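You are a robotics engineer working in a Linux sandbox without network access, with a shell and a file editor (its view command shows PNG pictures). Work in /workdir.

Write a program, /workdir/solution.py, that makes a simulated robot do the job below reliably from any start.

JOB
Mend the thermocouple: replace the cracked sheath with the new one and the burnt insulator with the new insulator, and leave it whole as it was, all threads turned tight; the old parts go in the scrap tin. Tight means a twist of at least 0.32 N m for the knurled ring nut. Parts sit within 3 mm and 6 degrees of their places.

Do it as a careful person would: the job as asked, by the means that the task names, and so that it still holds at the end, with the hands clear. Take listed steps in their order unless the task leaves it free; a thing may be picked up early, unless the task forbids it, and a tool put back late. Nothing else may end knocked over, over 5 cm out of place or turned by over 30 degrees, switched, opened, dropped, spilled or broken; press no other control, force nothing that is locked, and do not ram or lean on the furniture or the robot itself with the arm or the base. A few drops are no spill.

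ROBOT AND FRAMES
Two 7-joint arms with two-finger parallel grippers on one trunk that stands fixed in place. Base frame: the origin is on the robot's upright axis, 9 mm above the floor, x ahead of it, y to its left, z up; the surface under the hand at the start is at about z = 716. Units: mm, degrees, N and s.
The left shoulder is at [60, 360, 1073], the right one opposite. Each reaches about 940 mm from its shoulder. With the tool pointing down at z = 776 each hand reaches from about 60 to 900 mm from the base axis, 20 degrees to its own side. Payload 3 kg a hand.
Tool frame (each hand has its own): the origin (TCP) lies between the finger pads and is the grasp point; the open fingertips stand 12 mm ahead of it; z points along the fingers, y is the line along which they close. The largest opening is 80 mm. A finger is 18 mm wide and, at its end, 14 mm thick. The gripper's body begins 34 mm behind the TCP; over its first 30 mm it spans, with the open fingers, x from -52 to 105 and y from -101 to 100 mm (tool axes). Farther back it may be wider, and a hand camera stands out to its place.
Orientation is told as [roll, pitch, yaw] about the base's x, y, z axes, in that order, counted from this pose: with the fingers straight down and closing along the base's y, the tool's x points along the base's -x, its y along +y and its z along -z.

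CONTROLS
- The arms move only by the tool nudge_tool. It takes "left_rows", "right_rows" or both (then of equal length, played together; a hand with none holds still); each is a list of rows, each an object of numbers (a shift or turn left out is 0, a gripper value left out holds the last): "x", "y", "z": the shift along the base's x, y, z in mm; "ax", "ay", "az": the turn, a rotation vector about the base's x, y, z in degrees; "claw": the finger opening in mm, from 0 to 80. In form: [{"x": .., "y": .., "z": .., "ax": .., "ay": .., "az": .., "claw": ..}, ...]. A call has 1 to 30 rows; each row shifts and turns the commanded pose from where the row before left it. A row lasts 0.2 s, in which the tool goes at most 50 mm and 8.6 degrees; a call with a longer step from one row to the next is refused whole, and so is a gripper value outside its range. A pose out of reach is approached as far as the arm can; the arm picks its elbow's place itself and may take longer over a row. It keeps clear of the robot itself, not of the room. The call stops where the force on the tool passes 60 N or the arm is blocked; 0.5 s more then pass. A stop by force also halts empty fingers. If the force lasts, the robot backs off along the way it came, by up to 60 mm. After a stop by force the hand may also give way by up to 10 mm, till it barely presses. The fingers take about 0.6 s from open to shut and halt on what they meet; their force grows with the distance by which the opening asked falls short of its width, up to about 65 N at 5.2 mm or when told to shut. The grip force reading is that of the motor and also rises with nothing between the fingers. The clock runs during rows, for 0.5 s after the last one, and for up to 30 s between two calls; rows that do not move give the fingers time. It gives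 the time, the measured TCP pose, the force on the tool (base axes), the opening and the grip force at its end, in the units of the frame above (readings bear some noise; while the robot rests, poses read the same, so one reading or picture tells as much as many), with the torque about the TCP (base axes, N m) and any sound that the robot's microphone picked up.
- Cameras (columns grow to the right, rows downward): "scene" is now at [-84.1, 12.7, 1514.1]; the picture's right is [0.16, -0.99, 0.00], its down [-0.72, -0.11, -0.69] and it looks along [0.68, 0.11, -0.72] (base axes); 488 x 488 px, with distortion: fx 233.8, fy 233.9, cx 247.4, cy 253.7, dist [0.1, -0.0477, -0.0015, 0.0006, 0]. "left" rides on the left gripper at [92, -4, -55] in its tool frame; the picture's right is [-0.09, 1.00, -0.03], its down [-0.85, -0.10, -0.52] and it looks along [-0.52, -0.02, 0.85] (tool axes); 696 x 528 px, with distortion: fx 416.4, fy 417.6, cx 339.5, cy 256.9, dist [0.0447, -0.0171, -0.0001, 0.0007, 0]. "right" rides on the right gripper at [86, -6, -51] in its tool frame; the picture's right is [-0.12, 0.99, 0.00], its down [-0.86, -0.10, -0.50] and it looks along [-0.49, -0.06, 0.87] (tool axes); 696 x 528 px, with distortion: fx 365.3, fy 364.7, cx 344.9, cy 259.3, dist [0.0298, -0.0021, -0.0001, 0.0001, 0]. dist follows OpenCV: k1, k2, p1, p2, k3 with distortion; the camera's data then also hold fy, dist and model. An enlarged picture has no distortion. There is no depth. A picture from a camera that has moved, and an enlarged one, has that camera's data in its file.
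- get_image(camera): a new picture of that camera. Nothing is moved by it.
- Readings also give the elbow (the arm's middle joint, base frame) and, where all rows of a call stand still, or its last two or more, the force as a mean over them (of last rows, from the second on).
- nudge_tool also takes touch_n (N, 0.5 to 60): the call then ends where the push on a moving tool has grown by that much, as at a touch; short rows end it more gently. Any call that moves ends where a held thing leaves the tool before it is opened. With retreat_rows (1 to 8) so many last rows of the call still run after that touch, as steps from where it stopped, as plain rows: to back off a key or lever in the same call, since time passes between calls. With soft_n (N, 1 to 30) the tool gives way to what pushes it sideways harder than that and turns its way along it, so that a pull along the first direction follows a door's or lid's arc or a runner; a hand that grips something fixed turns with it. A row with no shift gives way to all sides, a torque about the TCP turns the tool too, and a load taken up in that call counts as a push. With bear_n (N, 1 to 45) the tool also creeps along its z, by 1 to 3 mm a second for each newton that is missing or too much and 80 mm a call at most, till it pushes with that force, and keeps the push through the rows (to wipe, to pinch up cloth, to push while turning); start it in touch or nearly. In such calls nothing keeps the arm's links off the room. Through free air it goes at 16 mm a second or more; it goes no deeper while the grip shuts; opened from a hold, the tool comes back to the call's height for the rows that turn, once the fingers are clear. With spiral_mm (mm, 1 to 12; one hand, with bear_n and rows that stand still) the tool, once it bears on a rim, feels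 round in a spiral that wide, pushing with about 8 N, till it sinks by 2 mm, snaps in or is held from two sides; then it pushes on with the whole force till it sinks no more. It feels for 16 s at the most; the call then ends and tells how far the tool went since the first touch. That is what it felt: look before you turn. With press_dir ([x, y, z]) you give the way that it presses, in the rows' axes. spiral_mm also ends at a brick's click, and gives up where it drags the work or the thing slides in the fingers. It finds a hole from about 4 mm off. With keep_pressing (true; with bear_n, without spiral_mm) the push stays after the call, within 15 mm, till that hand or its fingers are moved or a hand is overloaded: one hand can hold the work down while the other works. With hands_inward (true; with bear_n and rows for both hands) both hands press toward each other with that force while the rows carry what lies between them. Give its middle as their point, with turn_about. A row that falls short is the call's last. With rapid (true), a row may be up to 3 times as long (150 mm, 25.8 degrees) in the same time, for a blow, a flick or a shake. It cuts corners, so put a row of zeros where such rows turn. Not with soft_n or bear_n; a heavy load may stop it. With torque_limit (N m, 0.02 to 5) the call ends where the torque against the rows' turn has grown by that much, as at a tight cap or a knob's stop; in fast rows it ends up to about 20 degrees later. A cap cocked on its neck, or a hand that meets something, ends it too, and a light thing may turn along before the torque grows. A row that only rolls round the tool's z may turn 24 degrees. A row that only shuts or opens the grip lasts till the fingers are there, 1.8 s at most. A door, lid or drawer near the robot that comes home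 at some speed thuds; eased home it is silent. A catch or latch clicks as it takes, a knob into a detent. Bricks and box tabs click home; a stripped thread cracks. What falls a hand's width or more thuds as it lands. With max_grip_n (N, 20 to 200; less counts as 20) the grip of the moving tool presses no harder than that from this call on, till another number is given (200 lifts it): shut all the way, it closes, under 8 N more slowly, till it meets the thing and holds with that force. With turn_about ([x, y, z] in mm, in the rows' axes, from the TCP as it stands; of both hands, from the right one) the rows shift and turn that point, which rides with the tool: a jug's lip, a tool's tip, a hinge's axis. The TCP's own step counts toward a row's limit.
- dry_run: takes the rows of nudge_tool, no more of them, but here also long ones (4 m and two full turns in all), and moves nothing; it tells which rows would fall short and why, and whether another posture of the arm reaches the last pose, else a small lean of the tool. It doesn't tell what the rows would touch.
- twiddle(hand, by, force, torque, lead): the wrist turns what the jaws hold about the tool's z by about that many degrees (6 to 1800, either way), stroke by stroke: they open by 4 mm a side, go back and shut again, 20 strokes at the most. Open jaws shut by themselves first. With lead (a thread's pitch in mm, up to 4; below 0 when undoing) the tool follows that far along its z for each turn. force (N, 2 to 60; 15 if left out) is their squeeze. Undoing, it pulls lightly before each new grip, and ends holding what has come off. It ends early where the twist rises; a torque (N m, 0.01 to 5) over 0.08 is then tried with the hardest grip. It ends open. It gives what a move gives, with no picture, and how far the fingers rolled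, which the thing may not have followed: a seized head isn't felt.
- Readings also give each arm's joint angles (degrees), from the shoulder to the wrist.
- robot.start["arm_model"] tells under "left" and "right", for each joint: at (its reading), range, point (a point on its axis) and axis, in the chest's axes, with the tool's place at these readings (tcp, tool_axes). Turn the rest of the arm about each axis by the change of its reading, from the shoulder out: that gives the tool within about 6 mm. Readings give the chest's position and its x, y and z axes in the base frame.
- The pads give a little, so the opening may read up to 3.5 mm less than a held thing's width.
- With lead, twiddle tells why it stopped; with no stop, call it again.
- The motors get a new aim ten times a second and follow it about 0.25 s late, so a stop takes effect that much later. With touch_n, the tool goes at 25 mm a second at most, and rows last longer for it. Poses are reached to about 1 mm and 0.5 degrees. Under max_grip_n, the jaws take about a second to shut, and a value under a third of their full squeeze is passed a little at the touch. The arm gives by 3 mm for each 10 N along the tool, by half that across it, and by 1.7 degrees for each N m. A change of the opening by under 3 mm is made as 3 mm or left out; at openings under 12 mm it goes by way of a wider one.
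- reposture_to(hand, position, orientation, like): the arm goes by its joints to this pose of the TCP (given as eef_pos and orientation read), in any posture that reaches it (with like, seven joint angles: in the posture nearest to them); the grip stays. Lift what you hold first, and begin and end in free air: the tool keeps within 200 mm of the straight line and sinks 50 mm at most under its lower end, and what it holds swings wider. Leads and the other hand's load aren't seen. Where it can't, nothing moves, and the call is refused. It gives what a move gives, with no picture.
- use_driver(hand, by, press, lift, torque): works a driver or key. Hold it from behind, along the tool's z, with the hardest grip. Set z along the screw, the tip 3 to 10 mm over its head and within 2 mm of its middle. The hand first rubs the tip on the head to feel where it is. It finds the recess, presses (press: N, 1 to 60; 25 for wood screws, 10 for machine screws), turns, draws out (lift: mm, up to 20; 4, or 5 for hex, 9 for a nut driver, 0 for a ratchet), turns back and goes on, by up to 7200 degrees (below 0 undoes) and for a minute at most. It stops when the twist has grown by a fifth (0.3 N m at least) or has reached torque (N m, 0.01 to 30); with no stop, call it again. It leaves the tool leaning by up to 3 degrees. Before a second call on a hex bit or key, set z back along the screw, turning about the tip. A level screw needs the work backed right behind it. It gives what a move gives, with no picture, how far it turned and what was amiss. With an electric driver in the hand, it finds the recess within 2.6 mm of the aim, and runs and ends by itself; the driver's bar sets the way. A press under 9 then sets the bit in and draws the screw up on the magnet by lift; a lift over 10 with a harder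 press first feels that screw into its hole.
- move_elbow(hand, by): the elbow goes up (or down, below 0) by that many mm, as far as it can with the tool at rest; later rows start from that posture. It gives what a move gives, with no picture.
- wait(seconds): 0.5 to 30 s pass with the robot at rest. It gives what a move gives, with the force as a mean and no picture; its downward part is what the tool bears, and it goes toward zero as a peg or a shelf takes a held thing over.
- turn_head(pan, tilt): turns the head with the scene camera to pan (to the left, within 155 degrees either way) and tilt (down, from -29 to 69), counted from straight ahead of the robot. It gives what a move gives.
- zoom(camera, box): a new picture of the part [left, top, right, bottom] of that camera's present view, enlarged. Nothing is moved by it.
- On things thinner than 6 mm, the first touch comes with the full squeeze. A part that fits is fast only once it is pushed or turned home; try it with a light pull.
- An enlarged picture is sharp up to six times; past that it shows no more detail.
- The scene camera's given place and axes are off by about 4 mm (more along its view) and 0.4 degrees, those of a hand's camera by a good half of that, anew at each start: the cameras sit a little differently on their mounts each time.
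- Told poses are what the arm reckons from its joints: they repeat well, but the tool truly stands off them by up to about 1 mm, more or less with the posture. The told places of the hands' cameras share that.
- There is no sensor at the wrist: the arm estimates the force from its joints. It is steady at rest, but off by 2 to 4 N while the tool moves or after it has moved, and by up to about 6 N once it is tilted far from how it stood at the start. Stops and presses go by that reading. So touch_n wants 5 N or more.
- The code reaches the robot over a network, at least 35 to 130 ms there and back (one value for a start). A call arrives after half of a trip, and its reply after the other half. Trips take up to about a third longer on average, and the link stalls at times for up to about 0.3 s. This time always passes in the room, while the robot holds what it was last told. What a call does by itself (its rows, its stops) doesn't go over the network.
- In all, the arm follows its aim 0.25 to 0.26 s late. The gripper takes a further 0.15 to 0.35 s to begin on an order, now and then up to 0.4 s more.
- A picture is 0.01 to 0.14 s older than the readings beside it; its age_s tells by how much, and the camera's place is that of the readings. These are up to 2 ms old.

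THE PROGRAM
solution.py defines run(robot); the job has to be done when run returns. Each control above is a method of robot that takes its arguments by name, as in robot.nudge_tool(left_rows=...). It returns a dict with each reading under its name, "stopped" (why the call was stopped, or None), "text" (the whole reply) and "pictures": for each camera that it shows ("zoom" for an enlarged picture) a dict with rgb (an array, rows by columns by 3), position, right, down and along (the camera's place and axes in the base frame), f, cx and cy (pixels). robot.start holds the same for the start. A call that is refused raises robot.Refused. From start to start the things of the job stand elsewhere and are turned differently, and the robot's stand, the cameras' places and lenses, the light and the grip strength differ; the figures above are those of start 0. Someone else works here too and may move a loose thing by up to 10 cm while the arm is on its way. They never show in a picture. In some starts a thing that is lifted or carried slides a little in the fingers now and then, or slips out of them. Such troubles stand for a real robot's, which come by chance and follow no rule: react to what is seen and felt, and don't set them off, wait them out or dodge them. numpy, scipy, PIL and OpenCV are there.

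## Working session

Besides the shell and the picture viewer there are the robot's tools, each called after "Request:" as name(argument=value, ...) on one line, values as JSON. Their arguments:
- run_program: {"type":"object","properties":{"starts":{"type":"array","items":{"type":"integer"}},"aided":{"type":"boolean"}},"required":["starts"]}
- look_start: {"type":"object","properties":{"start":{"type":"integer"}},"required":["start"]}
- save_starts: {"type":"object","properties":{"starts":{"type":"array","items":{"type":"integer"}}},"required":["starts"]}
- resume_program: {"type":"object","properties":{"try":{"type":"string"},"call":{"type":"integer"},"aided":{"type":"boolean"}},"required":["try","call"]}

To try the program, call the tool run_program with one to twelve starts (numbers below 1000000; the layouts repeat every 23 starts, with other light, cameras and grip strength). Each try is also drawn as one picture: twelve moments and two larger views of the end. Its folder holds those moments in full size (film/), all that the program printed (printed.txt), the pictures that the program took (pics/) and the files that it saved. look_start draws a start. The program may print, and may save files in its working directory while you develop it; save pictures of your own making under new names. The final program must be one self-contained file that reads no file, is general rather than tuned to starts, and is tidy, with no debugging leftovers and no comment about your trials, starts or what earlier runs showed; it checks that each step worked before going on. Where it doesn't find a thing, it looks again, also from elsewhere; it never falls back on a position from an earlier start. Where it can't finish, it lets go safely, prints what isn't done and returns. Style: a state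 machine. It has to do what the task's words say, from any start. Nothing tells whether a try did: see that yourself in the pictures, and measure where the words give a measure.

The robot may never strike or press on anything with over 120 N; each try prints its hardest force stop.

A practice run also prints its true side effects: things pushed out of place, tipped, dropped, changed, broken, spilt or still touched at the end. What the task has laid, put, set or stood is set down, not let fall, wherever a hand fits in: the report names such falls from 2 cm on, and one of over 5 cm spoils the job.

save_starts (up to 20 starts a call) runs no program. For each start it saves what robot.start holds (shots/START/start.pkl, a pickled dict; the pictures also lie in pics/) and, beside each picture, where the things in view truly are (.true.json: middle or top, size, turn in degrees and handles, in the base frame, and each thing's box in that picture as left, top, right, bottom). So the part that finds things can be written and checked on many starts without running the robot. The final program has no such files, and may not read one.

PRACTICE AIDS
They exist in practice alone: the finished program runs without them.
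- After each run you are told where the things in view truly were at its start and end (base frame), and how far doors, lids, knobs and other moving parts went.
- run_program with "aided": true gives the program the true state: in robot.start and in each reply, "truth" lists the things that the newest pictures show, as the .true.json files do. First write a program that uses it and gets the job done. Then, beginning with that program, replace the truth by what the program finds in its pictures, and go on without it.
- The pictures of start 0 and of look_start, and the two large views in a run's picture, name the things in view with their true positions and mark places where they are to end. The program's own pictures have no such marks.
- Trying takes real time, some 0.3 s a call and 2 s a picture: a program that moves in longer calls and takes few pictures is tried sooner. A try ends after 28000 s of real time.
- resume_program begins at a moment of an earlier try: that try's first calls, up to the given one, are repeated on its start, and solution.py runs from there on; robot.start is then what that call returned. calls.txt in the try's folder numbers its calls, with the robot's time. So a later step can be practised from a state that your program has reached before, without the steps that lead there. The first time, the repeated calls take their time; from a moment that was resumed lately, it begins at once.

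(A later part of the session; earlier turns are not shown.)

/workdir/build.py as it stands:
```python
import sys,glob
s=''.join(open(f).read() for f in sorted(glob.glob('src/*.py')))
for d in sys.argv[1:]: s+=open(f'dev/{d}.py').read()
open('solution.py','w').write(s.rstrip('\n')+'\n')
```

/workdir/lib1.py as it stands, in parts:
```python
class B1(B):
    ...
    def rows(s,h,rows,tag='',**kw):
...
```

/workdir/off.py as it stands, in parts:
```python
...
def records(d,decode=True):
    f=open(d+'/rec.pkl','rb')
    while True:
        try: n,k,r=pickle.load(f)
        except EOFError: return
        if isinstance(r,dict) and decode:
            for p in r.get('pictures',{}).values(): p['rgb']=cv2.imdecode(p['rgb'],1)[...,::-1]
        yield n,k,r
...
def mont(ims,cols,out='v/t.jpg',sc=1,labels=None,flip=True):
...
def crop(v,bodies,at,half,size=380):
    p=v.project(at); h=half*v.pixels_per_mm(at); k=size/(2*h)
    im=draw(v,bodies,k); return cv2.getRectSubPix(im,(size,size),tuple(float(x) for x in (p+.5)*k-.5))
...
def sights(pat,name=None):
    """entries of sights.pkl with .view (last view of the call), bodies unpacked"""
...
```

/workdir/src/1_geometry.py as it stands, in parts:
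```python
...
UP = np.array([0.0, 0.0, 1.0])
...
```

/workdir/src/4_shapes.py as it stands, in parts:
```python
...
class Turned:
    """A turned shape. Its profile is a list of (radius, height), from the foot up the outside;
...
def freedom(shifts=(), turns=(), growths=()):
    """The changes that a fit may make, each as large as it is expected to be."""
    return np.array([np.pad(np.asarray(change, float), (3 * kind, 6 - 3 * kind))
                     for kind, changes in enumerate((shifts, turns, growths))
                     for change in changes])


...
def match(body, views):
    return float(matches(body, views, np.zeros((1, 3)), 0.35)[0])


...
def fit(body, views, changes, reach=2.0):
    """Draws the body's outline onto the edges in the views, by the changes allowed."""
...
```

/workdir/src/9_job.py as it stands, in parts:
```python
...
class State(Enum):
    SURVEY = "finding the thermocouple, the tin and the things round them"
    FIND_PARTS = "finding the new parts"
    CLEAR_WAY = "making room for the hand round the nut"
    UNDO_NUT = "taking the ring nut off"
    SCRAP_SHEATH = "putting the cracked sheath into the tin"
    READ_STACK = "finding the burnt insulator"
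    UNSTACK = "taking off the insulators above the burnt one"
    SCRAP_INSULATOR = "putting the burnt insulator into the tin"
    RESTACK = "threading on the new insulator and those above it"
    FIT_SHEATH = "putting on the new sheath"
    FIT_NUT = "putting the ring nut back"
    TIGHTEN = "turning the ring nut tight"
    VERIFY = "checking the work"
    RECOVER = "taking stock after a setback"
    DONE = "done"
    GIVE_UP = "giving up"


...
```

```bash
cd /workdir && ./sb 042 | sed 's/threading on the new insulator and those above it/restack/; s/taking stock after a setback/recover/'
```

```text
--- runs/042_start0
#271 putting the cracked sheath into the tin: TEST dropped cracked sheath from 47
#350 restack: TEST dropped new insulator from 42
#652 END DONE {'SCRAP_SHEATH': 1, 'RESTACK': 1} cpu 61
--- runs/042_start1
#276 taking the ring nut off: TEST dropped ring nut from 65
#324 putting the cracked sheath into the tin: TEST dropped cracked sheath from 52
#444 putting the ring nut back: TEST dropped ring nut from 36
#740 END DONE {'UNDO_NUT': 1, 'SCRAP_SHEATH': 1, 'FIT_NUT': 1} cpu 62
--- runs/042_start2
#204 taking the ring nut off: the ring nut does not sit in the jaws as it was taken
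#245 putting the cracked sheath into the tin: the jaws missed the cracked sheath
#269 putting the cracked sheath into the tin: the jaws missed the cracked sheath
#294 putting the cracked sheath into the tin: the jaws missed the cracked sheath
#321 putting the cracked sheath into the tin: the jaws missed the cracked sheath
#348 putting the cracked sheath into the tin: the jaws missed the cracked sheath
#375 putting the cracked sheath into the tin: the jaws missed the cracked sheath
#403 putting the cracked sheath into the tin: the jaws missed the cracked sheath
#430 putting the cracked sheath into the tin: the jaws missed the cracked sheath
#430 END GIVE_UP {'UNDO_NUT': 1, 'SCRAP_SHEATH': 8} cpu 73
--- runs/042_start3
#196 putting the cracked sheath into the tin: TEST dropped cracked sheath from 53
#271 putting the burnt insulator into the tin: TEST dropped burnt insulator from 66
#331 restack: TEST dropped new insulator from 82
#624 END DONE {'SCRAP_SHEATH': 1, 'SCRAP_INSULATOR': 1, 'RESTACK': 1} cpu 71
--- runs/042_start4
#202 putting the burnt insulator into the tin: TEST dropped burnt insulator from 40
#252 restack: the new insulator has moved
#331 putting the ring nut back: TEST dropped ring nut from 88
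#372 putting the ring nut back: TEST dropped ring nut from 48
#574 END DONE {'SCRAP_INSULATOR': 1, 'RESTACK': 1, 'FIT_NUT': 2} cpu 71
--- runs/042_start5
#153 taking the ring nut off: TEST dropped ring nut from 59
#186 taking the ring nut off: TEST dropped ring nut from 63
#229 putting the cracked sheath into the tin: TEST dropped cracked sheath from 68
#608 END DONE {'UNDO_NUT': 2, 'SCRAP_SHEATH': 1} cpu 68
--- runs/042_start6
#286 taking the ring nut off: TEST dropped ring nut from 109
#333 putting the cracked sheath into the tin: TEST dropped cracked sheath from 85
#450 restack: TEST dropped sound insulator from 70
#538 putting the ring nut back: the left hand was stopped in row 18 (left hand): the held thing left the tool; the commanded pose is now the measured one
#595 putting the ring nut back: the right hand was stopped in row 11 (right hand): the held thing left the tool; the commanded pose is now the measured one
#641 putting the ring nut back: the right hand was stopped in row 5 (right hand): the held thing left the tool; the commanded pose is now the measured one
#950 END DONE {'UNDO_NUT': 1, 'SCRAP_SHEATH': 1, 'RESTACK': 1, 'FIT_NUT': 3} cpu 113
--- runs/042_start7
#182 taking the ring nut off: TEST dropped ring nut from 100
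#475 END DONE {'UNDO_NUT': 1} cpu 42
--- runs/042_start8
#313 putting the cracked sheath into the tin: TEST dropped cracked sheath from 53
#378 putting the burnt insulator into the tin: TEST dropped burnt insulator from 88
#457 restack: TEST dropped sound insulator from 60
#793 END DONE {'SCRAP_SHEATH': 1, 'SCRAP_INSULATOR': 1, 'RESTACK': 1} cpu 71
--- runs/042_start9
#309 taking off the insulators above the burnt one: TEST dropped sound insulator from 63
#388 restack: TEST dropped new insulator from 93
#427 restack: the new insulator has moved
#487 restack: TEST dropped sound insulator from 82
#836 END DONE {'UNSTACK': 1, 'RESTACK': 3} cpu 81
```

```bash
cd /workdir; ./lg 042_start2 190 246 230; ./py show.py 042_start2 196 214; ls runs/042_start2/film
```

```text
 #190 comes_off() -> False [754.8 49.6 776.7] gap 46.5 F[-1.4 -0.9 -0.4] T[0.07, 0.19, 0.13] err[0.1 0 -0.1] q[33 68 2 58 -56 72 -59]
 #194 stroke(60.00) -> (59.92, None) [754.7 49.6 776.8] gap 46.5 F[1.1 -0.1 -1.9] T[0.04, 0.28, -0.04] err[-0 0.4 0.1] q[34 68 1 58 -54 72 -59]
 #196 comes_off() -> False [754.7 49.6 776.8] gap 46.5 F[0.4 -0.6 -2 ] T[-0.04, 0.31, -0.02] err[0.1 0.4 0.1] q[34 68 1 58 -54 72 -59]
 #200 stroke(60.00) -> (60.32, None) [755 49.6 777 ] gap 46.5 F[-4.6 0.5 -1.6] T[0.17, -0.1, -0.01] err[0.3 -0.5 0.2] q[35 68 0 58 -54 72 -59]
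 #201 comes_off() -> True [755 49.6 777 ] gap 46.5 F[-2.2 0.9 -3.1] T[0.15, 0.04, -0.09] err[0.2 -0.1 0 ] q[35 67 0 58 -54 71 -59]
DROPS {5: 96.16938819160966, 1: 71.49432913855682, 8: 85.73054072669996}
 #204 sight_load(left) -> RAISED in tool: top [4 0 -3.4] axis lean 50.3 y 0.0 m[0.30, 0.23, 0.23]
 #204 set_down(left) -> RAISED goal B([652 -68 721.9] tilt 0.0@45) dz 25.0 m[0.30, 0.23, 0.23]
Setback while taking the ring nut off: the ring nut does not sit in the jaws as it was taken
== RECOVER #204 t=380 cpu=18
 #215 sight_seat(left, <ring nut MOUNTED>, h-180/l-15.0) -> inf m[0.15, 0.11, 0.11]
 #217 sight_seat(left, <ring nut MOUNTED>, h-110/l-15.0) -> inf m[0.12, 0.14, 0.14]
 #239 sight_loose(right, <ring nut LOOSE>, h-180/l-15.0) B([642.6 -7.6 744 ] tilt 180.0@-0) m[0.37, 0.31, 0.55, 10.84]
== UNDO_NUT #239 t=460 cpu=28
== SCRAP_SHEATH #239 t=460 cpu=28
 #239 next_leg((33 items), None, None) -> Leg(5.8 right (72, 13, (0, 0, 0)) S(2.5 [755 49 863] h0/l72.0 q[31 51 4 85 -124 41 -40]) -> S(1.9 [808 -234 739] h-120/l-20.5 q[12 60 -5 77 37 35 -80]) True)
 #245 take(<cracked sheath MOUNTED>) -> RAISED gap 39.9 F[0.7 0.4 -0.4] T[-0.34, -0.09, 0.29] err[0 0.1 0 ] q[35 51 -0 84 -122 40 -38] wrist 144
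Setback while putting the cracked sheath into the tin: the jaws missed the cracked sheath
== RECOVER #245 t=477 cpu=30
196 nudge_tool l 1 rows sum [ 0.  0. -4.  0.  0.  0.] claw [] {}
     t364 [753.5, 47.6, 794.9] [-0.4, 50.0, -120.2] F[0.4, -0.6, -2.0] T[-0.04, 0.31, -0.02] gap 46.5 
197 nudge_tool l 1 rows sum [0 0 0 0 0 0] claw [56.25678579280619] {}
     t365 [753.4, 47.6, 794.9] [-0.4, 50.0, -120.2] F[-2.1, 0.7, -1.9] T[-0.06, 0.08, -0.03] gap 56.4 
198 nudge_tool l 9 rows sum [ -1.4   2.4   0.    0.    0.  -60. ] claw [] {}
     t367 [751.6, 49.9, 794.7] [-0.1, 50.0, -180.0] F[0.5, -0.7, -1.1] T[0.21, 0.12, 0.26] gap 56.4 
199 nudge_tool l 1 rows sum [0 0 0 0 0 0] claw [0.0] {}
     t369 [751.7, 49.8, 794.8] [0.0, 50.0, -180.0] F[1.2, -0.9, -1.5] T[0.32, 0.06, 0.29] gap 46.5 
200 nudge_tool l 8 rows sum [ 1.4 -2.2  0.2  0.   0.  60. ] claw [] {}
     t371 [753.7, 46.9, 795.2] [0.0, 50.2, -119.7] F[-4.6, 0.5, -1.6] T[0.17, -0.1, -0.01] gap 46.5 
201 nudge_tool l 2 rows sum [0. 0. 4. 0. 0. 0.] claw [] {}
     t372 [753.6, 47.3, 799.0] [0.0, 50.3, -119.9] F[-2.2, 0.9, -3.1] T[0.15, 0.04, -0.09] gap 46.5 
202 nudge_tool l 21 rows sum [  0.    0.  101.2   0.    0.    0. ] claw [] {'touch_n': 45}
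     t377 [753.5, 47.4, 900.1] [0.0, 50.2, -119.9] F[-1.4, 0.3, -4.2] T[0.17, 0.08, -0.02] gap 46.5 
203 nudge_tool l 12 rows sum [-103.3 -117.3 -115.3    0.     0.1  -15. ] claw [] {}
     t380 [649.9, -69.4, 784.2] [-0.2, 50.0, -135.1] F[-1.1, -0.3, -3.1] T[0.2, 0.05, 0.14] gap 45.9  SOUND thud
204 zoom {'camera': 'left', 'box': [196, 217, 606, 528]}
205 nudge_tool l 1 rows sum [0 0 0 0 0 0] claw [] {}
     t381 [649.8, -69.8, 784.7] [-0.2, 50.0, -135.0] F[-1.1, -0.5, -2.9] T[0.2, 0.04, 0.14] gap 45.9 
206 nudge_tool l 1 rows sum [0 0 0 0 0 0] claw [0.0] {}
     t382 [649.8, -69.8, 784.7] [-0.2, 50.0, -135.1] F[-1.1, -0.4, -2.9] T[0.19, 0.05, 0.14] gap 45.9 
207 nudge_tool l 15 rows sum [ 0.   0.  71.5  0.   0.   0. ] claw [] {'touch_n': 45}
     t386 [650.3, -69.8, 856.7] [-0.2, 49.9, -135.0] F[0.6, -0.2, -2.9] T[0.18, 0.09, 0.13] gap 45.9 
208 nudge_tool l 2 rows sum [0 0 0 0 0 0] claw [50.9] {}
     t387 [650.4, -69.8, 856.7] [-0.2, 50.0, -135.0] F[-0.7, -0.1, -1.7] T[0.23, 0.05, 0.04] gap 50.8  SOUND thud
209 nudge_tool l 2 rows sum [ 0.  0. 20.  0.  0.  0.] claw [] {}
     t388 [650.4, -69.9, 876.6] [-0.2, 50.0, -135.1] F[-1.2, 0.7, -0.7] T[0.08, 0.05, 0.03] gap 50.8 
210 nudge_tool l 1 rows sum [0 0 0 0 0 0] claw [0.0] {}
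     t390 [650.4, -70.0, 876.6] [-0.2, 50.0, -135.0] F[-1.1, 0.6, -0.7] T[0.09, 0.07, 0.02] gap 0.0 
211 nudge_tool l 1 rows sum [0 0 0 0 0 0] claw [30.0] {}
     t391 [650.4, -70.0, 876.6] [-0.2, 50.0, -135.0] F[-1.1, 0.6, -0.8] T[0.1, 0.07, 0.03] gap 30.0 
212 nudge_tool r 1 rows sum [0 0 0 0 0 0] claw [] {}
     t392 [389.9, -549.8, 1113.4] [0.0, -0.1, -29.9] F[1.5, 1.2, 0.3] T[-0.25, 0.08, -0.14] gap 60.1 
213 nudge_tool l 22 rows sum [ 77.1 149.2  40.6 -67.    6.1  83.1] claw [] {}
     t397 [727.0, 79.5, 917.2] [0.0, -14.8, -45.0] F[-0.9, -0.5, -1.3] T[0.11, -0.05, 0.12] gap 30.0 
214 nudge_tool l 1 rows sum [0 0 0 0 0 0] claw [60.0] {}
     t398 [727.0, 79.4, 917.2] [0.0, -14.8, -45.0] F[-0.9, -0.5, -1.4] T[0.11, -0.05, 0.12] gap 60.1 
00_0s.png
01_42s.png
02_69s.png
03_118s.png
04_168s.png
05_211s.png
06_293s.png
07_363s.png
08_505s.png
09_699s.png
10_777s.png
11_897s.png
```

```bash
cd /workdir && cat > pics.py <<'EOF'
# pics.py run a b [cols scale]: montage of the pictures taken between two calls
from off import *
d='/workdir/runs/'+sys.argv[1]; a,b=int(sys.argv[2]),int(sys.argv[3]); c=-1; ims=[];L=[]
for n,k,r in records(d,False):
    if not isinstance(r,dict): continue
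    c+=1
    if a<=c<=b and (n=='zoom' or n=='get_image' and 'all' in sys.argv):
        ims.append(cv2.imdecode(next(iter(r['pictures'].values()))['rgb'],1)[...,::-1]); L.append(c)
        print(c,[(t['name'],t['centre'],t['size']) for t in r.get('truth') or [] if 'centre' in t and t['name'] not in('leaflet','peg board','scrap tin')])
mont(ims,int(sys.argv[4]) if len(sys.argv)>4 else 3,'v/t.jpg',float(sys.argv[5]) if len(sys.argv)>5 else 0.6,L)
EOF
./py pics.py 042_start2 196 216
```

```text
204 [('insulator', [616.0, 107.0, 747.0], [16.0, 16.0, 24.0]), ('sheath', [636.0, 199.0, 782.0], [34.0, 32.0, 95.0]), ('knurled ring nut', [653.0, -67.0, 776.0], [47.0, 47.0, 21.0]), ('cracked sheath', [672.0, -28.0, 735.0], [34.0, 32.0, 95.0])]
215 [('insulator', [755.0, 49.0, 792.0], [16.0, 16.0, 24.0]), ('insulator', [755.0, 50.0, 817.0], [16.0, 16.0, 24.0]), ('insulator', [616.0, 107.0, 747.0], [16.0, 16.0, 24.0]), ('sheath', [636.0, 199.0, 782.0], [34.0, 32.0, 95.0]), ('knurled ring nut', [643.0, -7.0, 731.0], [47.0, 47.0, 21.0]), ('cracked sheath', [702.0, -19.0, 735.0], [34.0, 32.0, 95.0]), ('burnt insulator', [755.0, 49.0, 841.0], [16.0, 16.0, 24.0])]
```

View /workdir/v/t.jpg

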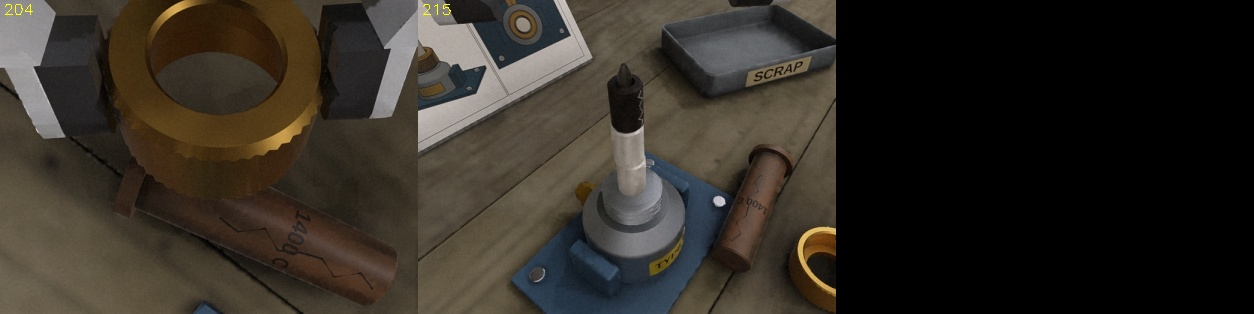

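```bash
cd /workdir && cat > solution.py <<'EOF'
def run(robot):
    def go(rows, **o):
        r = robot.nudge_tool(left_rows=rows, **o)
        z = robot.get_image(camera='left')
        print(rows[0], len(rows), r['left_eef_pos'], 'F', r['left_wrist_force'], r['left_finger_gap'], (r.get('stopped') or '')[:50], [(t['name'][:7], t['centre']) for t in z['truth'] if t['name'] in ('cracked sheath', 'knurled ring nut')])
    import pickle
    f = ROWS
    go(f, touch_n=45)
    go([{}] * 5)
    go([{'z': 10}] * 2)
    go([{'z': 10}] * 3)
EOF
./py - <<'EOF'
from off import *
c=-1
for n,k,r in records('/workdir/runs/042_start2',False):
    if not isinstance(r,dict): continue
    c+=1
    if c==202: open('/workdir/solution.py','a').write('ROWS=%r\n'%k['left_rows'])
    if c==203: print([(x.get('x'),x.get('y'),x.get('z')) for x in k['left_rows']]); break
EOF
```

```text
[(0.0, 0.0, 18.1), (0.0, 0.0, -0.0), (-15.0, -23.0, -0.0), (-16.6, -22.3, -0.0), (-18.4, -21.7, -0.0), (-30.7, -30.9, -0.0), (-22.6, -19.4, -0.0), (0.0, 0.0, -0.0), (0.0, 0.0, -44.5), (0.0, 0.0, -44.5), (0.0, 0.0, -44.4), (None, None, None)]
```

Request:
resume_program(try="042_start2", call=201, aided=true)

```text
start 2: the program ran to its end; ended at 381 s after 8 calls; force stops 0; side effects: probe nut is still touched; picture: runs/043_start2/film.png
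truly, at the start (base frame, mm): insulator middle [616.0, 107.0, 747.0], turned -14.0 degrees; sheath middle [636.0, 199.0, 782.0], turned -148.0 degrees; knurled ring nut middle [755.0, 50.0, 781.0], turned -88.0 degrees; cracked sheath middle [755.0, 50.0, 828.0], turned -88.0 degrees; scrap tin top [814.0, -222.0, 724.0], turned -119.0 degrees; peg board middle [618.0, 202.0, 736.0], turned -83.0 degrees
truly, at the end (base frame, mm): insulator middle [616.0, 107.0, 747.0], turned -14.0 degrees; sheath middle [636.0, 199.0, 782.0], turned -148.0 degrees; knurled ring nut middle [756.0, 50.0, 941.0], turned 86.0 degrees; cracked sheath middle [755.0, 50.0, 828.0], turned -88.0 degrees; scrap tin top [814.0, -222.0, 724.0], turned -119.0 degrees; peg board middle [618.0, 202.0, 736.0], turned -83.0 degrees; leaflet middle [1057.0, 110.0, 856.0], turned -92.0 degrees; scrap tin middle [814.0, -222.0, 735.0], turned -119.0 degrees
{'x': 0.0, 'y': 0.0, 'z': 4.8, 'ax': 0.0, 'ay': 0.0, 'az': 0.0} 21 [753.3, 46.7, 900.1] F [-1.8, 0.5, -3.2] 46.5  [('knurled', [755.0, 49.0, 891.0]), ('cracked', [755.0, 50.0, 828.0])]
{} 5 [753.4, 46.7, 900.1] F [-1.9, 0.4, -2.9] 46.5  [('knurled', [755.0, 49.0, 891.0]), ('cracked', [755.0, 50.0, 828.0])]
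{'z': 10} 2 [753.8, 47.1, 920.9] F [-1.5, -0.2, -3.1] 46.5  [('knurled', [755.0, 50.0, 912.0]), ('cracked', [755.0, 50.0, 828.0])]
{'z': 10} 3 [754.0, 47.7, 950.2] F [-1.8, 1.7, -3.1] 46.5  [('knurled', [756.0, 50.0, 941.0]), ('cracked', [755.0, 50.0, 828.0])]
```

```bash
cd /workdir && cat > solution.py <<'EOF'
def run(robot):
    def go(rows, **o):
        r = robot.nudge_tool(left_rows=rows, **o) if rows else robot.start
        z = robot.get_image(camera='left')
        print(rows[:1], len(rows), r['left_eef_pos'], 'F', r['left_wrist_force'], r['left_finger_gap'], (r.get('stopped') or '')[:50], [(t['name'][:7], t['centre']) for t in z['truth'] if t['name'] in ('cracked sheath', 'knurled ring nut')])
    go([])
    go([{}] * 5)
    go([{'z': 18}, {}])
    go([{'z': 10}] * 3)
EOF
```

```text
(no output)
```

Request:
resume_program(try="042_start2", call=202, aided=true)

```text
start 2: the program ran to its end; ended at 381 s after 7 calls; force stops 0; side effects: probe nut is still touched; picture: runs/044_start2/film.png
truly, at the start (base frame, mm): insulator middle [616.0, 107.0, 747.0], turned -14.0 degrees; sheath middle [636.0, 199.0, 782.0], turned -148.0 degrees; knurled ring nut middle [755.0, 50.0, 781.0], turned -88.0 degrees; cracked sheath middle [755.0, 50.0, 828.0], turned -88.0 degrees; scrap tin top [814.0, -222.0, 724.0], turned -119.0 degrees; peg board middle [618.0, 202.0, 736.0], turned -83.0 degrees
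truly, at the end (base frame, mm): insulator middle [616.0, 107.0, 747.0], turned -14.0 degrees; sheath middle [636.0, 199.0, 782.0], turned -148.0 degrees; knurled ring nut middle [755.0, 50.0, 939.0], turned 82.0 degrees; cracked sheath middle [755.0, 50.0, 828.0], turned -88.0 degrees; scrap tin top [814.0, -222.0, 724.0], turned -119.0 degrees; peg board middle [618.0, 202.0, 736.0], turned -83.0 degrees; leaflet middle [1057.0, 110.0, 856.0], turned -92.0 degrees; scrap tin middle [814.0, -222.0, 735.0], turned -119.0 degrees
[] 0 [753.3, 47.2, 900.4] F [-0.8, -0.3, -3.3] 46.2  [('knurled', [755.0, 50.0, 891.0]), ('cracked', [755.0, 50.0, 828.0])]
[{}] 5 [753.3, 47.2, 900.1] F [-0.9, -0.3, -3.3] 46.2  [('knurled', [755.0, 50.0, 891.0]), ('cracked', [755.0, 50.0, 828.0])]
[{'z': 18}] 2 [753.3, 47.0, 918.1] F [-1.7, 0.8, -2.4] 46.2  [('knurled', [755.0, 50.0, 909.0]), ('cracked', [755.0, 50.0, 828.0])]
[{'z': 10}] 3 [753.0, 47.7, 948.8] F [-1.6, 1.7, -3.1] 46.2  [('knurled', [755.0, 50.0, 939.0]), ('cracked', [755.0, 50.0, 828.0])]
```

```bash
cd /workdir && python build.py; ./lg 042_start6 525 700 250 | grep -v "sight_seat\| stroke(-\?[0-9]" | head -60; ./py pics.py 042_start6 528 690 5 0.4 | sed "s/('sheath[^)]*),\?//; s/('cracked[^)]*),\?//; s/('burnt[^)]*),\?//"
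```

```text
== FIT_NUT #529 t=1010 cpu=54
 #529 stroke(B([772.4 146 771.1])) -> Leg(2.8 left (50, 5.5, (0.0, 0.0, 0.0)) S(0.0 [772 146 785] h-105/l50.0 q[9 67 -5 60 56 75 55]) -> S(0.0 [772 146 785] h-45/l50.0 q[13 51 5 90 107 20 50]) True)
 #529 next_leg((B([772.4 146 771.1])), (Grip(lean=50, depth=5.5, offset=(0.0, 0.0, 0.0), cost=0.0, skew=0.0, sweep=0.0)), (left)) -> Leg(2.8 left (50, 5.5, (0.0, 0.0, 0.0)) S(0.3 [645 174 738] h45/l50.0 q[25 45 1 109 -86 47 -34]) -> S(2.5 [772 146 78
 #531 sight_loose(left, <ring nut LOOSE>, h45/l50.0) B([645.8 175.2 724.5]) m[0.73, 0.73, 10.94]
 #531 next_leg((B([772.4 146 771.1])), (Grip(lean=50, depth=5.5, offset=(0.0, 0.0, 0.0), cost=0.0, skew=0.0, sweep=0.0)), (left)) -> Leg(2.4 left (50, 5.5, (0.0, 0.0, 0.0)) S(0.1 [646 175 739] h45/l50.0 q[25 45 1 109 -86 47 -35]) -> S(2.4 [772 146 78
 #536 take(<ring nut HELD>) gap 43.3 F[0.2 0.5 1.5] T[-0.13, 0.02, 0.08] err[0.4 -0.1 0 ] q[40 46 -15 110 -77 38 -36] wrist 87 m[0.72, 10.96]
 #538 thread_on(left) -> RAISED gap 12.1 F[0.5 0.9 0.5] T[-0.16, 0.06, -0.13] err[0 0 0] q[33 24 -9 110 -26 47 -17]
Setback while putting the ring nut back: the left hand was stopped in row 18 (left hand): the held thing left the tool; the commanded pose is now the measured one
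== RECOVER #538 t=1028 cpu=56
 #570 sight_loose(right, <ring nut LOOSE>, h-180/l-15.0) B([845 -95.5 746.8] tilt 90.0@-171) m[0.65, 0.65, 10.84]
== FIT_NUT #570 t=1095 cpu=64
 #570 stroke(B([772.4 146 771.1])) -> Leg(2.8 left (50, 5.5, (0.0, 0.0, 0.0)) S(0.0 [772 146 785] h-105/l50.0 q[9 67 -5 60 56 75 55]) -> S(0.0 [772 146 785] h-45/l50.0 q[13 51 5 90 107 20 50]) True)
 #570 next_leg((B([772.4 146 771.1])), (Grip(lean=50, depth=5.5, offset=(0.0, 0.0, 0.0), cost=0.0, skew=0.0, sweep=0.0)), (left)) -> Leg(18.9 right (72, 13, (0, 0, 0)) S(1.8 [838 -97 747] h-171/l-18.0 q[19 70 -1 59 -5 33 14]) -> S(0.1 [651 158 746] h
 #572 sight_loose(right, <ring nut LOOSE>, h-171/l-18.0) B([844.6 -95 746.8] tilt 90.0@-171) m[0.63, 0.63, 10.87]
 #572 next_leg((B([772.4 146 771.1])), (Grip(lean=50, depth=5.5, offset=(0.0, 0.0, 0.0), cost=0.0, skew=0.0, sweep=0.0)), (left)) -> Leg(18.9 right (72, 13, (0, 0, 0)) S(1.8 [838 -96 747] h-171/l-18.0 q[19 70 -1 59 -5 33 13]) -> S(0.1 [651 158 746] h
 #577 take(<ring nut HELD>) gap 42.9 F[-1.6 0.8 -2.2] T[-0.05, -0.28, 0.16] err[0.2 -0.2 0.3] q[17 70 3 59 -9 33 15] wrist 99 m[0.60, 10.78]
 #580 sight_load(right) in tool: top [12.7 0.4 -3.7] axis lean 72.2 y 0.2 m[0.72, 0.73, 0.73]
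 #585 set_down(right) goal B([657.9 158 746.3] tilt 90.0@180) dz 1.6 m[0.72, 0.73, 0.73]
 #585 next_leg((B([772.4 146 771.1])), (Grip(lean=50, depth=5.5, offset=(0.0, 0.0, 0.0), cost=0.0, skew=0.0, sweep=0.0)), (left)) -> Leg(10.1 right (60, 6, (0, 0, 0)) S(0.2 [645 159 748] h180/l-30.0 q[36 62 9 75 -57 31 86]) -> S(0.4 [649 158 741] h15
 #588 sight_loose(right, <ring nut LOOSE>, h180/l-30.0) B([658.6 164.7 746.6] tilt 90.0@-180) m[0.69, 0.69, 10.91]
 #588 next_leg((B([772.4 146 771.1])), (Grip(lean=50, depth=5.5, offset=(0.0, 0.0, 0.0), cost=0.0, skew=0.0, sweep=0.0)), (left)) -> Leg(10.2 right (60, 6, (0, 0, 0)) S(0.1 [645 165 747] h-180/l-30.0 q[37 63 9 74 -57 32 85]) -> S(0.4 [649 158 741] h1
 #593 take(<ring nut HELD>) gap 42.5 F[-0.7 1 -1.6] T[-0.21, -0.22, 0.14] err[0.5 -0.2 0 ] q[55 63 -15 77 -24 22 70] wrist 95 m[0.68, 10.83]
 #595 set_down(right) -> RAISED goal B([646.7 157.6 727.5] tilt 8.0@15) dz 7.1
Setback while putting the ring nut back: the right hand was stopped in row 11 (right hand): the held thing left the tool; the commanded pose is now the measured one
== RECOVER #595 t=1142 cpu=71
 #629 sight_loose(left, <ring nut LOOSE>, h-180/l-15.0) B([617.6 130 745.3] tilt 180.0@0) m[0.64, 0.64, 10.89]
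== FIT_NUT #629 t=1216 cpu=81
 #629 stroke(B([772.4 146 771.1])) -> Leg(2.8 left (50, 5.5, (0.0, 0.0, 0.0)) S(0.0 [772 146 785] h-105/l50.0 q[9 67 -5 60 56 75 55]) -> S(0.0 [772 146 785] h-45/l50.0 q[13 51 5 90 107 20 50]) True)
 #629 next_leg((B([772.4 146 771.1])), (Grip(lean=50, depth=5.5, offset=(0.0, 0.0, 0.0), cost=0.0, skew=0.0, sweep=0.0)), (left)) -> Leg(20.2 right (150, 13, (0, 0, 0)) S(0.3 [618 130 738] h-180/l-30.0 q[36 57 7 86 -63 27 94]) -> S(0.5 [670 67 748] h
 #634 sight_loose(right, <ring nut LOOSE>, h-180/l-30.0) B([618.1 130.2 744.1] tilt 180.0@-0) m[0.45, 0.33, 0.54, 10.85]
 #634 next_leg((B([772.4 146 771.1])), (Grip(lean=50, depth=5.5, offset=(0.0, 0.0, 0.0), cost=0.0, skew=0.0, sweep=0.0)), (left)) -> Leg(20.5 right (150, 13, (0, 0, 0)) S(0.1 [618 130 737] h-180/l-30.0 q[36 57 7 85 -63 27 94]) -> S(0.6 [670 67 748] h
 #639 take(<ring nut HELD>) gap 42.1 F[-0.8 1.5 4.9] T[-0.34, -0.27, 0.1] err[0.2 0.3 1.4] q[32 58 13 85 -69 30 96] wrist 104 m[0.51, 10.88]
 #641 set_down(right) -> RAISED goal B([672.9 61.5 748.5] tilt 98.0@120) dz 103.9
Setback while putting the ring nut back: the right hand was stopped in row 5 (right hand): the held thing left the tool; the commanded pose is now the measured one
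== RECOVER #641 t=1248 cpu=88
 #672 sight_loose(left, <ring nut LOOSE>, h-180/l-15.0) B([628.3 158.7 745.1] tilt 180.0@0) m[0.63, 0.63, 10.89]
== FIT_NUT #672 t=1316 cpu=96
 #672 stroke(B([772.4 146 771.1])) -> Leg(2.8 left (50, 5.5, (0.0, 0.0, 0.0)) S(0.0 [772 146 785] h-105/l50.0 q[9 67 -5 60 56 75 55]) -> S(0.0 [772 146 785] h-45/l50.0 q[13 51 5 90 107 20 50]) True)
 #672 next_leg((B([772.4 146 771.1])), (Grip(lean=50, depth=5.5, offset=(0.0, 0.0, 0.0), cost=0.0, skew=0.0, sweep=0.0)), (left)) -> Leg(20.1 right (150, 13, (0, 0, 0)) S(0.3 [628 159 738] h-165/l-30.0 q[42 60 -1 82 -49 16 71]) -> S(0.5 [670 67 748] 
 #678 sight_loose(right, <ring nut LOOSE>, h-165/l-30.0) B([628.7 158.5 744.2] tilt 180.0@-0) m[0.46, 0.25, 0.55, 10.84]
 #678 next_leg((B([772.4 146 771.1])), (Grip(lean=50, depth=5.5, offset=(0.0, 0.0, 0.0), cost=0.0, skew=0.0, sweep=0.0)), (left)) -> Leg(20.5 right (150, 13, (0, 0, 0)) S(0.1 [629 159 737] h-165/l-30.0 q[42 60 -1 82 -49 16 71]) -> S(0.6 [670 67 748] 
 #683 take(<ring nut HELD>) gap 42.1 F[0.4 -0.1 2.2] T[-0.1, -0.12, 0.25] err[-0.4 0.9 1.3] q[29 62 16 80 -70 25 80] wrist 92 m[0.50, 10.89]
 #687 sight_load(right) in tool: top [6.4 -0.2 11.4] axis lean 149.9 y 0.0 m[0.42, 0.35, 0.35]
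 #692 set_down(right) goal B([672.9 61.5 748.5] tilt 98.0@120) dz 2.0 m[0.42, 0.35, 0.35]
 #692 next_leg((B([772.4 146 771.1])), (Grip(lean=50, depth=5.5, offset=(0.0, 0.0, 0.0), cost=0.0, skew=0.0, sweep=0.0)), (left)) -> Leg(11.4 left (60, 6, (0, 0, 0)) S(0.9 [667 73 748] h120/l-30.0 q[26 46 2 103 73 15 -103]) -> S(0.3 [648 158 741] h45
 #696 sight_loose(left, <ring nut LOOSE>, h120/l-30.0) B([674.9 54.7 746.4] tilt 90.0@119) m[0.66, 0.66, 10.86]
 #696 next_leg((B([772.4 146 771.1])), (Grip(lean=50, depth=5.5, offset=(0.0, 0.0, 0.0), cost=0.0, skew=0.0, sweep=0.0)), (left)) -> Leg(10.3 left (60, 6, (0, 0, 0)) S(0.6 [668 67 746] h119/l-30.0 q[26 47 2 102 73 16 -102]) -> S(0.4 [648 158 741] h-4
529 [('insulator', [772.0, 146.0, 793.0], [15.0, 15.0, 23.0]), ('insulator', [772.0, 146.0, 816.0], [15.0, 15.0, 23.0]), ('insulator', [772.0, 146.0, 838.0], [15.0, 15.0, 23.0]),  ('knurled ring nut', [645.0, 174.0, 736.0], [43.0, 43.0, 20.0]),  ]
531 [('insulator', [772.0, 146.0, 793.0], [15.0, 15.0, 23.0]), ('insulator', [772.0, 146.0, 816.0], [15.0, 15.0, 23.0]), ('insulator', [772.0, 146.0, 838.0], [15.0, 15.0, 23.0]),  ('knurled ring nut', [645.0, 174.0, 736.0], [43.0, 43.0, 20.0]),  ]
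534 [('insulator', [772.0, 146.0, 793.0], [15.0, 15.0, 23.0]), ('insulator', [772.0, 146.0, 816.0], [15.0, 15.0, 23.0]), ('insulator', [772.0, 146.0, 838.0], [15.0, 15.0, 23.0]),  ('knurled ring nut', [645.0, 174.0, 736.0], [43.0, 43.0, 20.0]),  ]
545 [('insulator', [772.0, 146.0, 793.0], [15.0, 15.0, 23.0]), ('insulator', [772.0, 146.0, 816.0], [15.0, 15.0, 23.0]), ('insulator', [772.0, 146.0, 838.0], [15.0, 15.0, 23.0]),  ('knurled ring nut', [836.0, -97.0, 748.0], [43.0, 43.0, 20.0]),  ]
548 [('insulator', [772.0, 146.0, 793.0], [15.0, 15.0, 23.0]), ('insulator', [772.0, 146.0, 816.0], [15.0, 15.0, 23.0]), ('insulator', [772.0, 146.0, 838.0], [15.0, 15.0, 23.0]),  ('knurled ring nut', [836.0, -97.0, 748.0], [43.0, 43.0, 20.0]),  ]
570 [ ('knurled ring nut', [836.0, -97.0, 748.0], [43.0, 43.0, 20.0]),  ]
572 [ ('knurled ring nut', [836.0, -97.0, 748.0], [43.0, 43.0, 20.0]),  ]
575 [ ('knurled ring nut', [836.0, -97.0, 748.0], [43.0, 43.0, 20.0]),   ('oddments cup', [1180.0, -282.0, 760.0], [86.0, 86.0, 69.0])]
580 [ ('knurled ring nut', [649.0, 158.0, 791.0], [43.0, 43.0, 20.0]),  ]
588 [ ('knurled ring nut', [650.0, 164.0, 748.0], [43.0, 43.0, 20.0]),  ]
591 [ ('knurled ring nut', [650.0, 164.0, 748.0], [43.0, 43.0, 20.0]),  ]
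605 [ ('knurled ring nut', [619.0, 130.0, 736.0], [43.0, 43.0, 20.0]),  ]
608 [ ('knurled ring nut', [619.0, 130.0, 736.0], [43.0, 43.0, 20.0]),  ]
629 [ ('knurled ring nut', [619.0, 130.0, 736.0], [43.0, 43.0, 20.0]),  ]
634 [ ('knurled ring nut', [619.0, 130.0, 736.0], [43.0, 43.0, 20.0]),  ]
637 [ ('knurled ring nut', [619.0, 130.0, 736.0], [43.0, 43.0, 20.0]),  ]
649 []
652 []
672 []
678 []
681 []
687 [ ('knurled ring nut', [668.0, 69.0, 791.0], [43.0, 43.0, 20.0]),  ]
```

View /workdir/v/t.jpg

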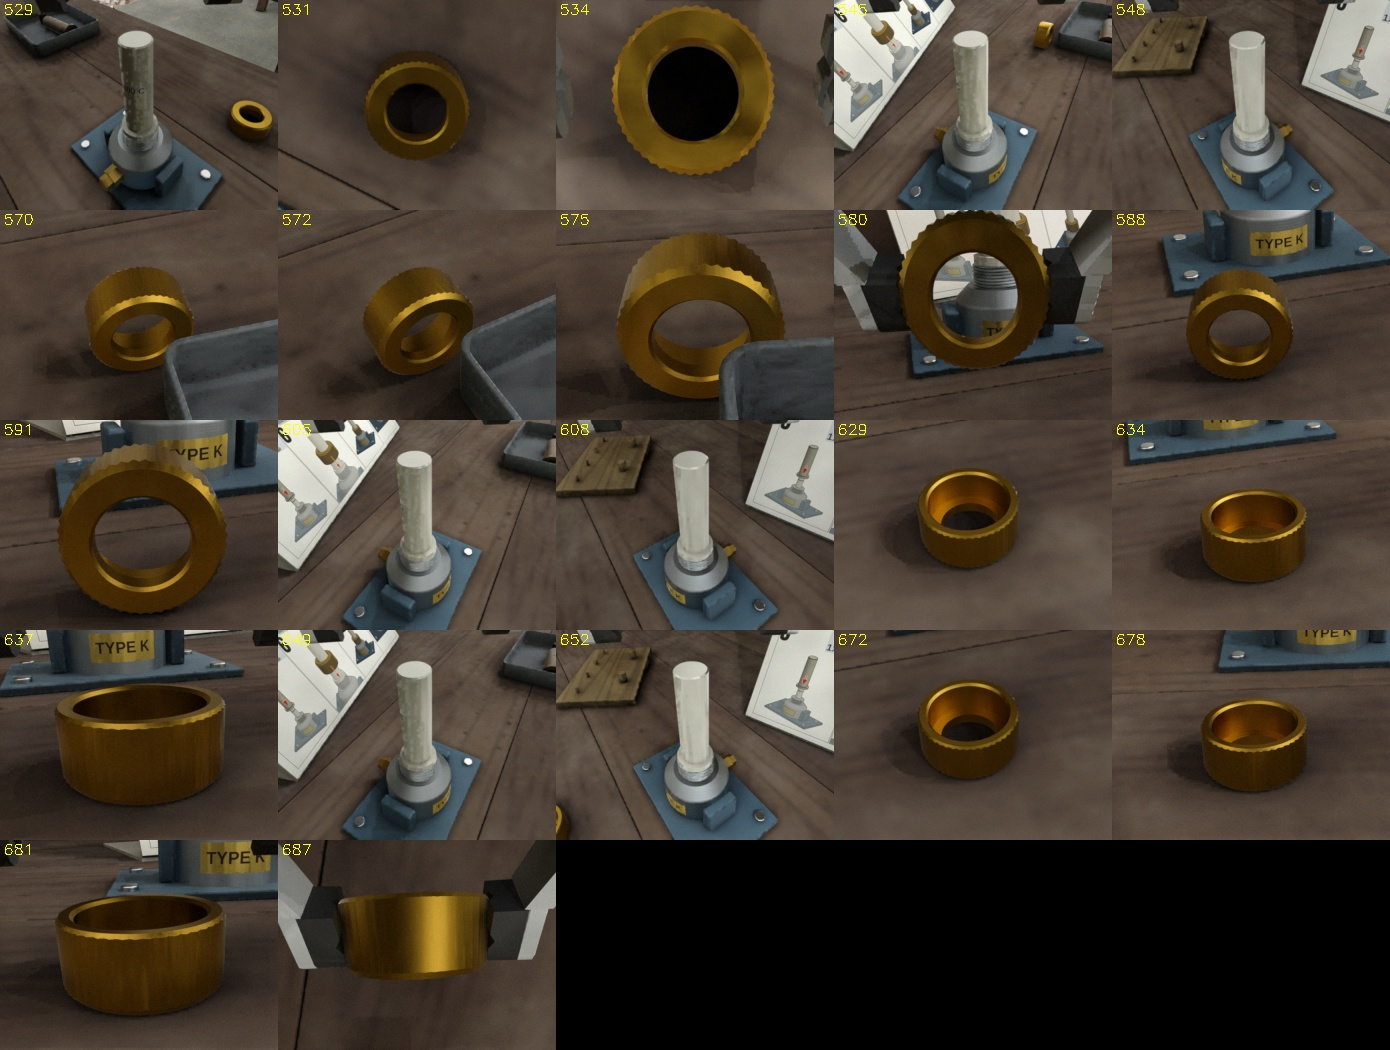

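```bash
cd /workdir && cat > t_under.py <<'EOF'
from off import *
import off
O=[o for r in('042_start6','042_start2','025_start110','042_start4','042_start7') for o in sights(r,'sight_loose') if o.part1.shapes[0].radius>20 and o.part1.tilt>45]
print([(o.run,o.call,round(o.part1.tilt)) for o in O])
def mk(a,b,c): return Turned([(a, 0), (b, 0), (21.6, c), (21.6, 17.6), (20, 19.8), (13.5, 19.8)],bore=[(12.7, 15), (12.7, 19)])
for a,b,c in((17,20.4,1),(17.5,20.4,1),(18,20.4,1),(18.5,20.4,1),(19,20.4,1),(18,20,1.6),(18.5,20,1.6),(18.5,20,2.2),(18,20,2.2),(17.5,20,2.2)):
    S=mk(a,b,c); F=[fit(replace(o.part1,shapes=(S,)),[o.view],freedom(np.diag([3,3,1]),[6*UP]),2) for o in O]
    print(a,b,c,np.array([match(f,[o.view]) for f,o in zip(F,O)]))
mont([crop(o.view,[o.part1],o.part1.middle,28,440) for o in O if o.part1.tilt>170][:3],3)
EOF
./py t_under.py
```

```text
[('042/6', 570, 90), ('042/6', 572, 90), ('042/6', 588, 90), ('042/6', 629, 180), ('042/6', 634, 180), ('042/6', 672, 180), ('042/6', 678, 180), ('042/6', 696, 90), ('042/2', 239, 180)]
17 20.4 1 [0.64 0.63 0.69 0.63 0.55 0.63 0.54 0.66 0.53]
17.5 20.4 1 [0.64 0.63 0.69 0.71 0.54 0.68 0.54 0.66 0.6 ]
18 20.4 1 [0.64 0.63 0.69 0.74 0.65 0.71 0.62 0.66 0.62]
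18.5 20.4 1 [0.64 0.63 0.69 0.74 0.64 0.7  0.63 0.66 0.6 ]
19 20.4 1 [0.64 0.63 0.69 0.64 0.55 0.63 0.57 0.66 0.49]
18 20 1.6 [0.63 0.61 0.68 0.67 0.46 0.65 0.48 0.65 0.56]
18.5 20 1.6 [0.63 0.61 0.68 0.64 0.54 0.62 0.51 0.65 0.54]
18.5 20 2.2 [0.61 0.57 0.68 0.61 0.41 0.59 0.42 0.64 0.51]
18 20 2.2 [0.61 0.57 0.68 0.63 0.44 0.62 0.45 0.64 0.54]
17.5 20 2.2 [0.61 0.57 0.68 0.6  0.47 0.61 0.48 0.64 0.51]
```

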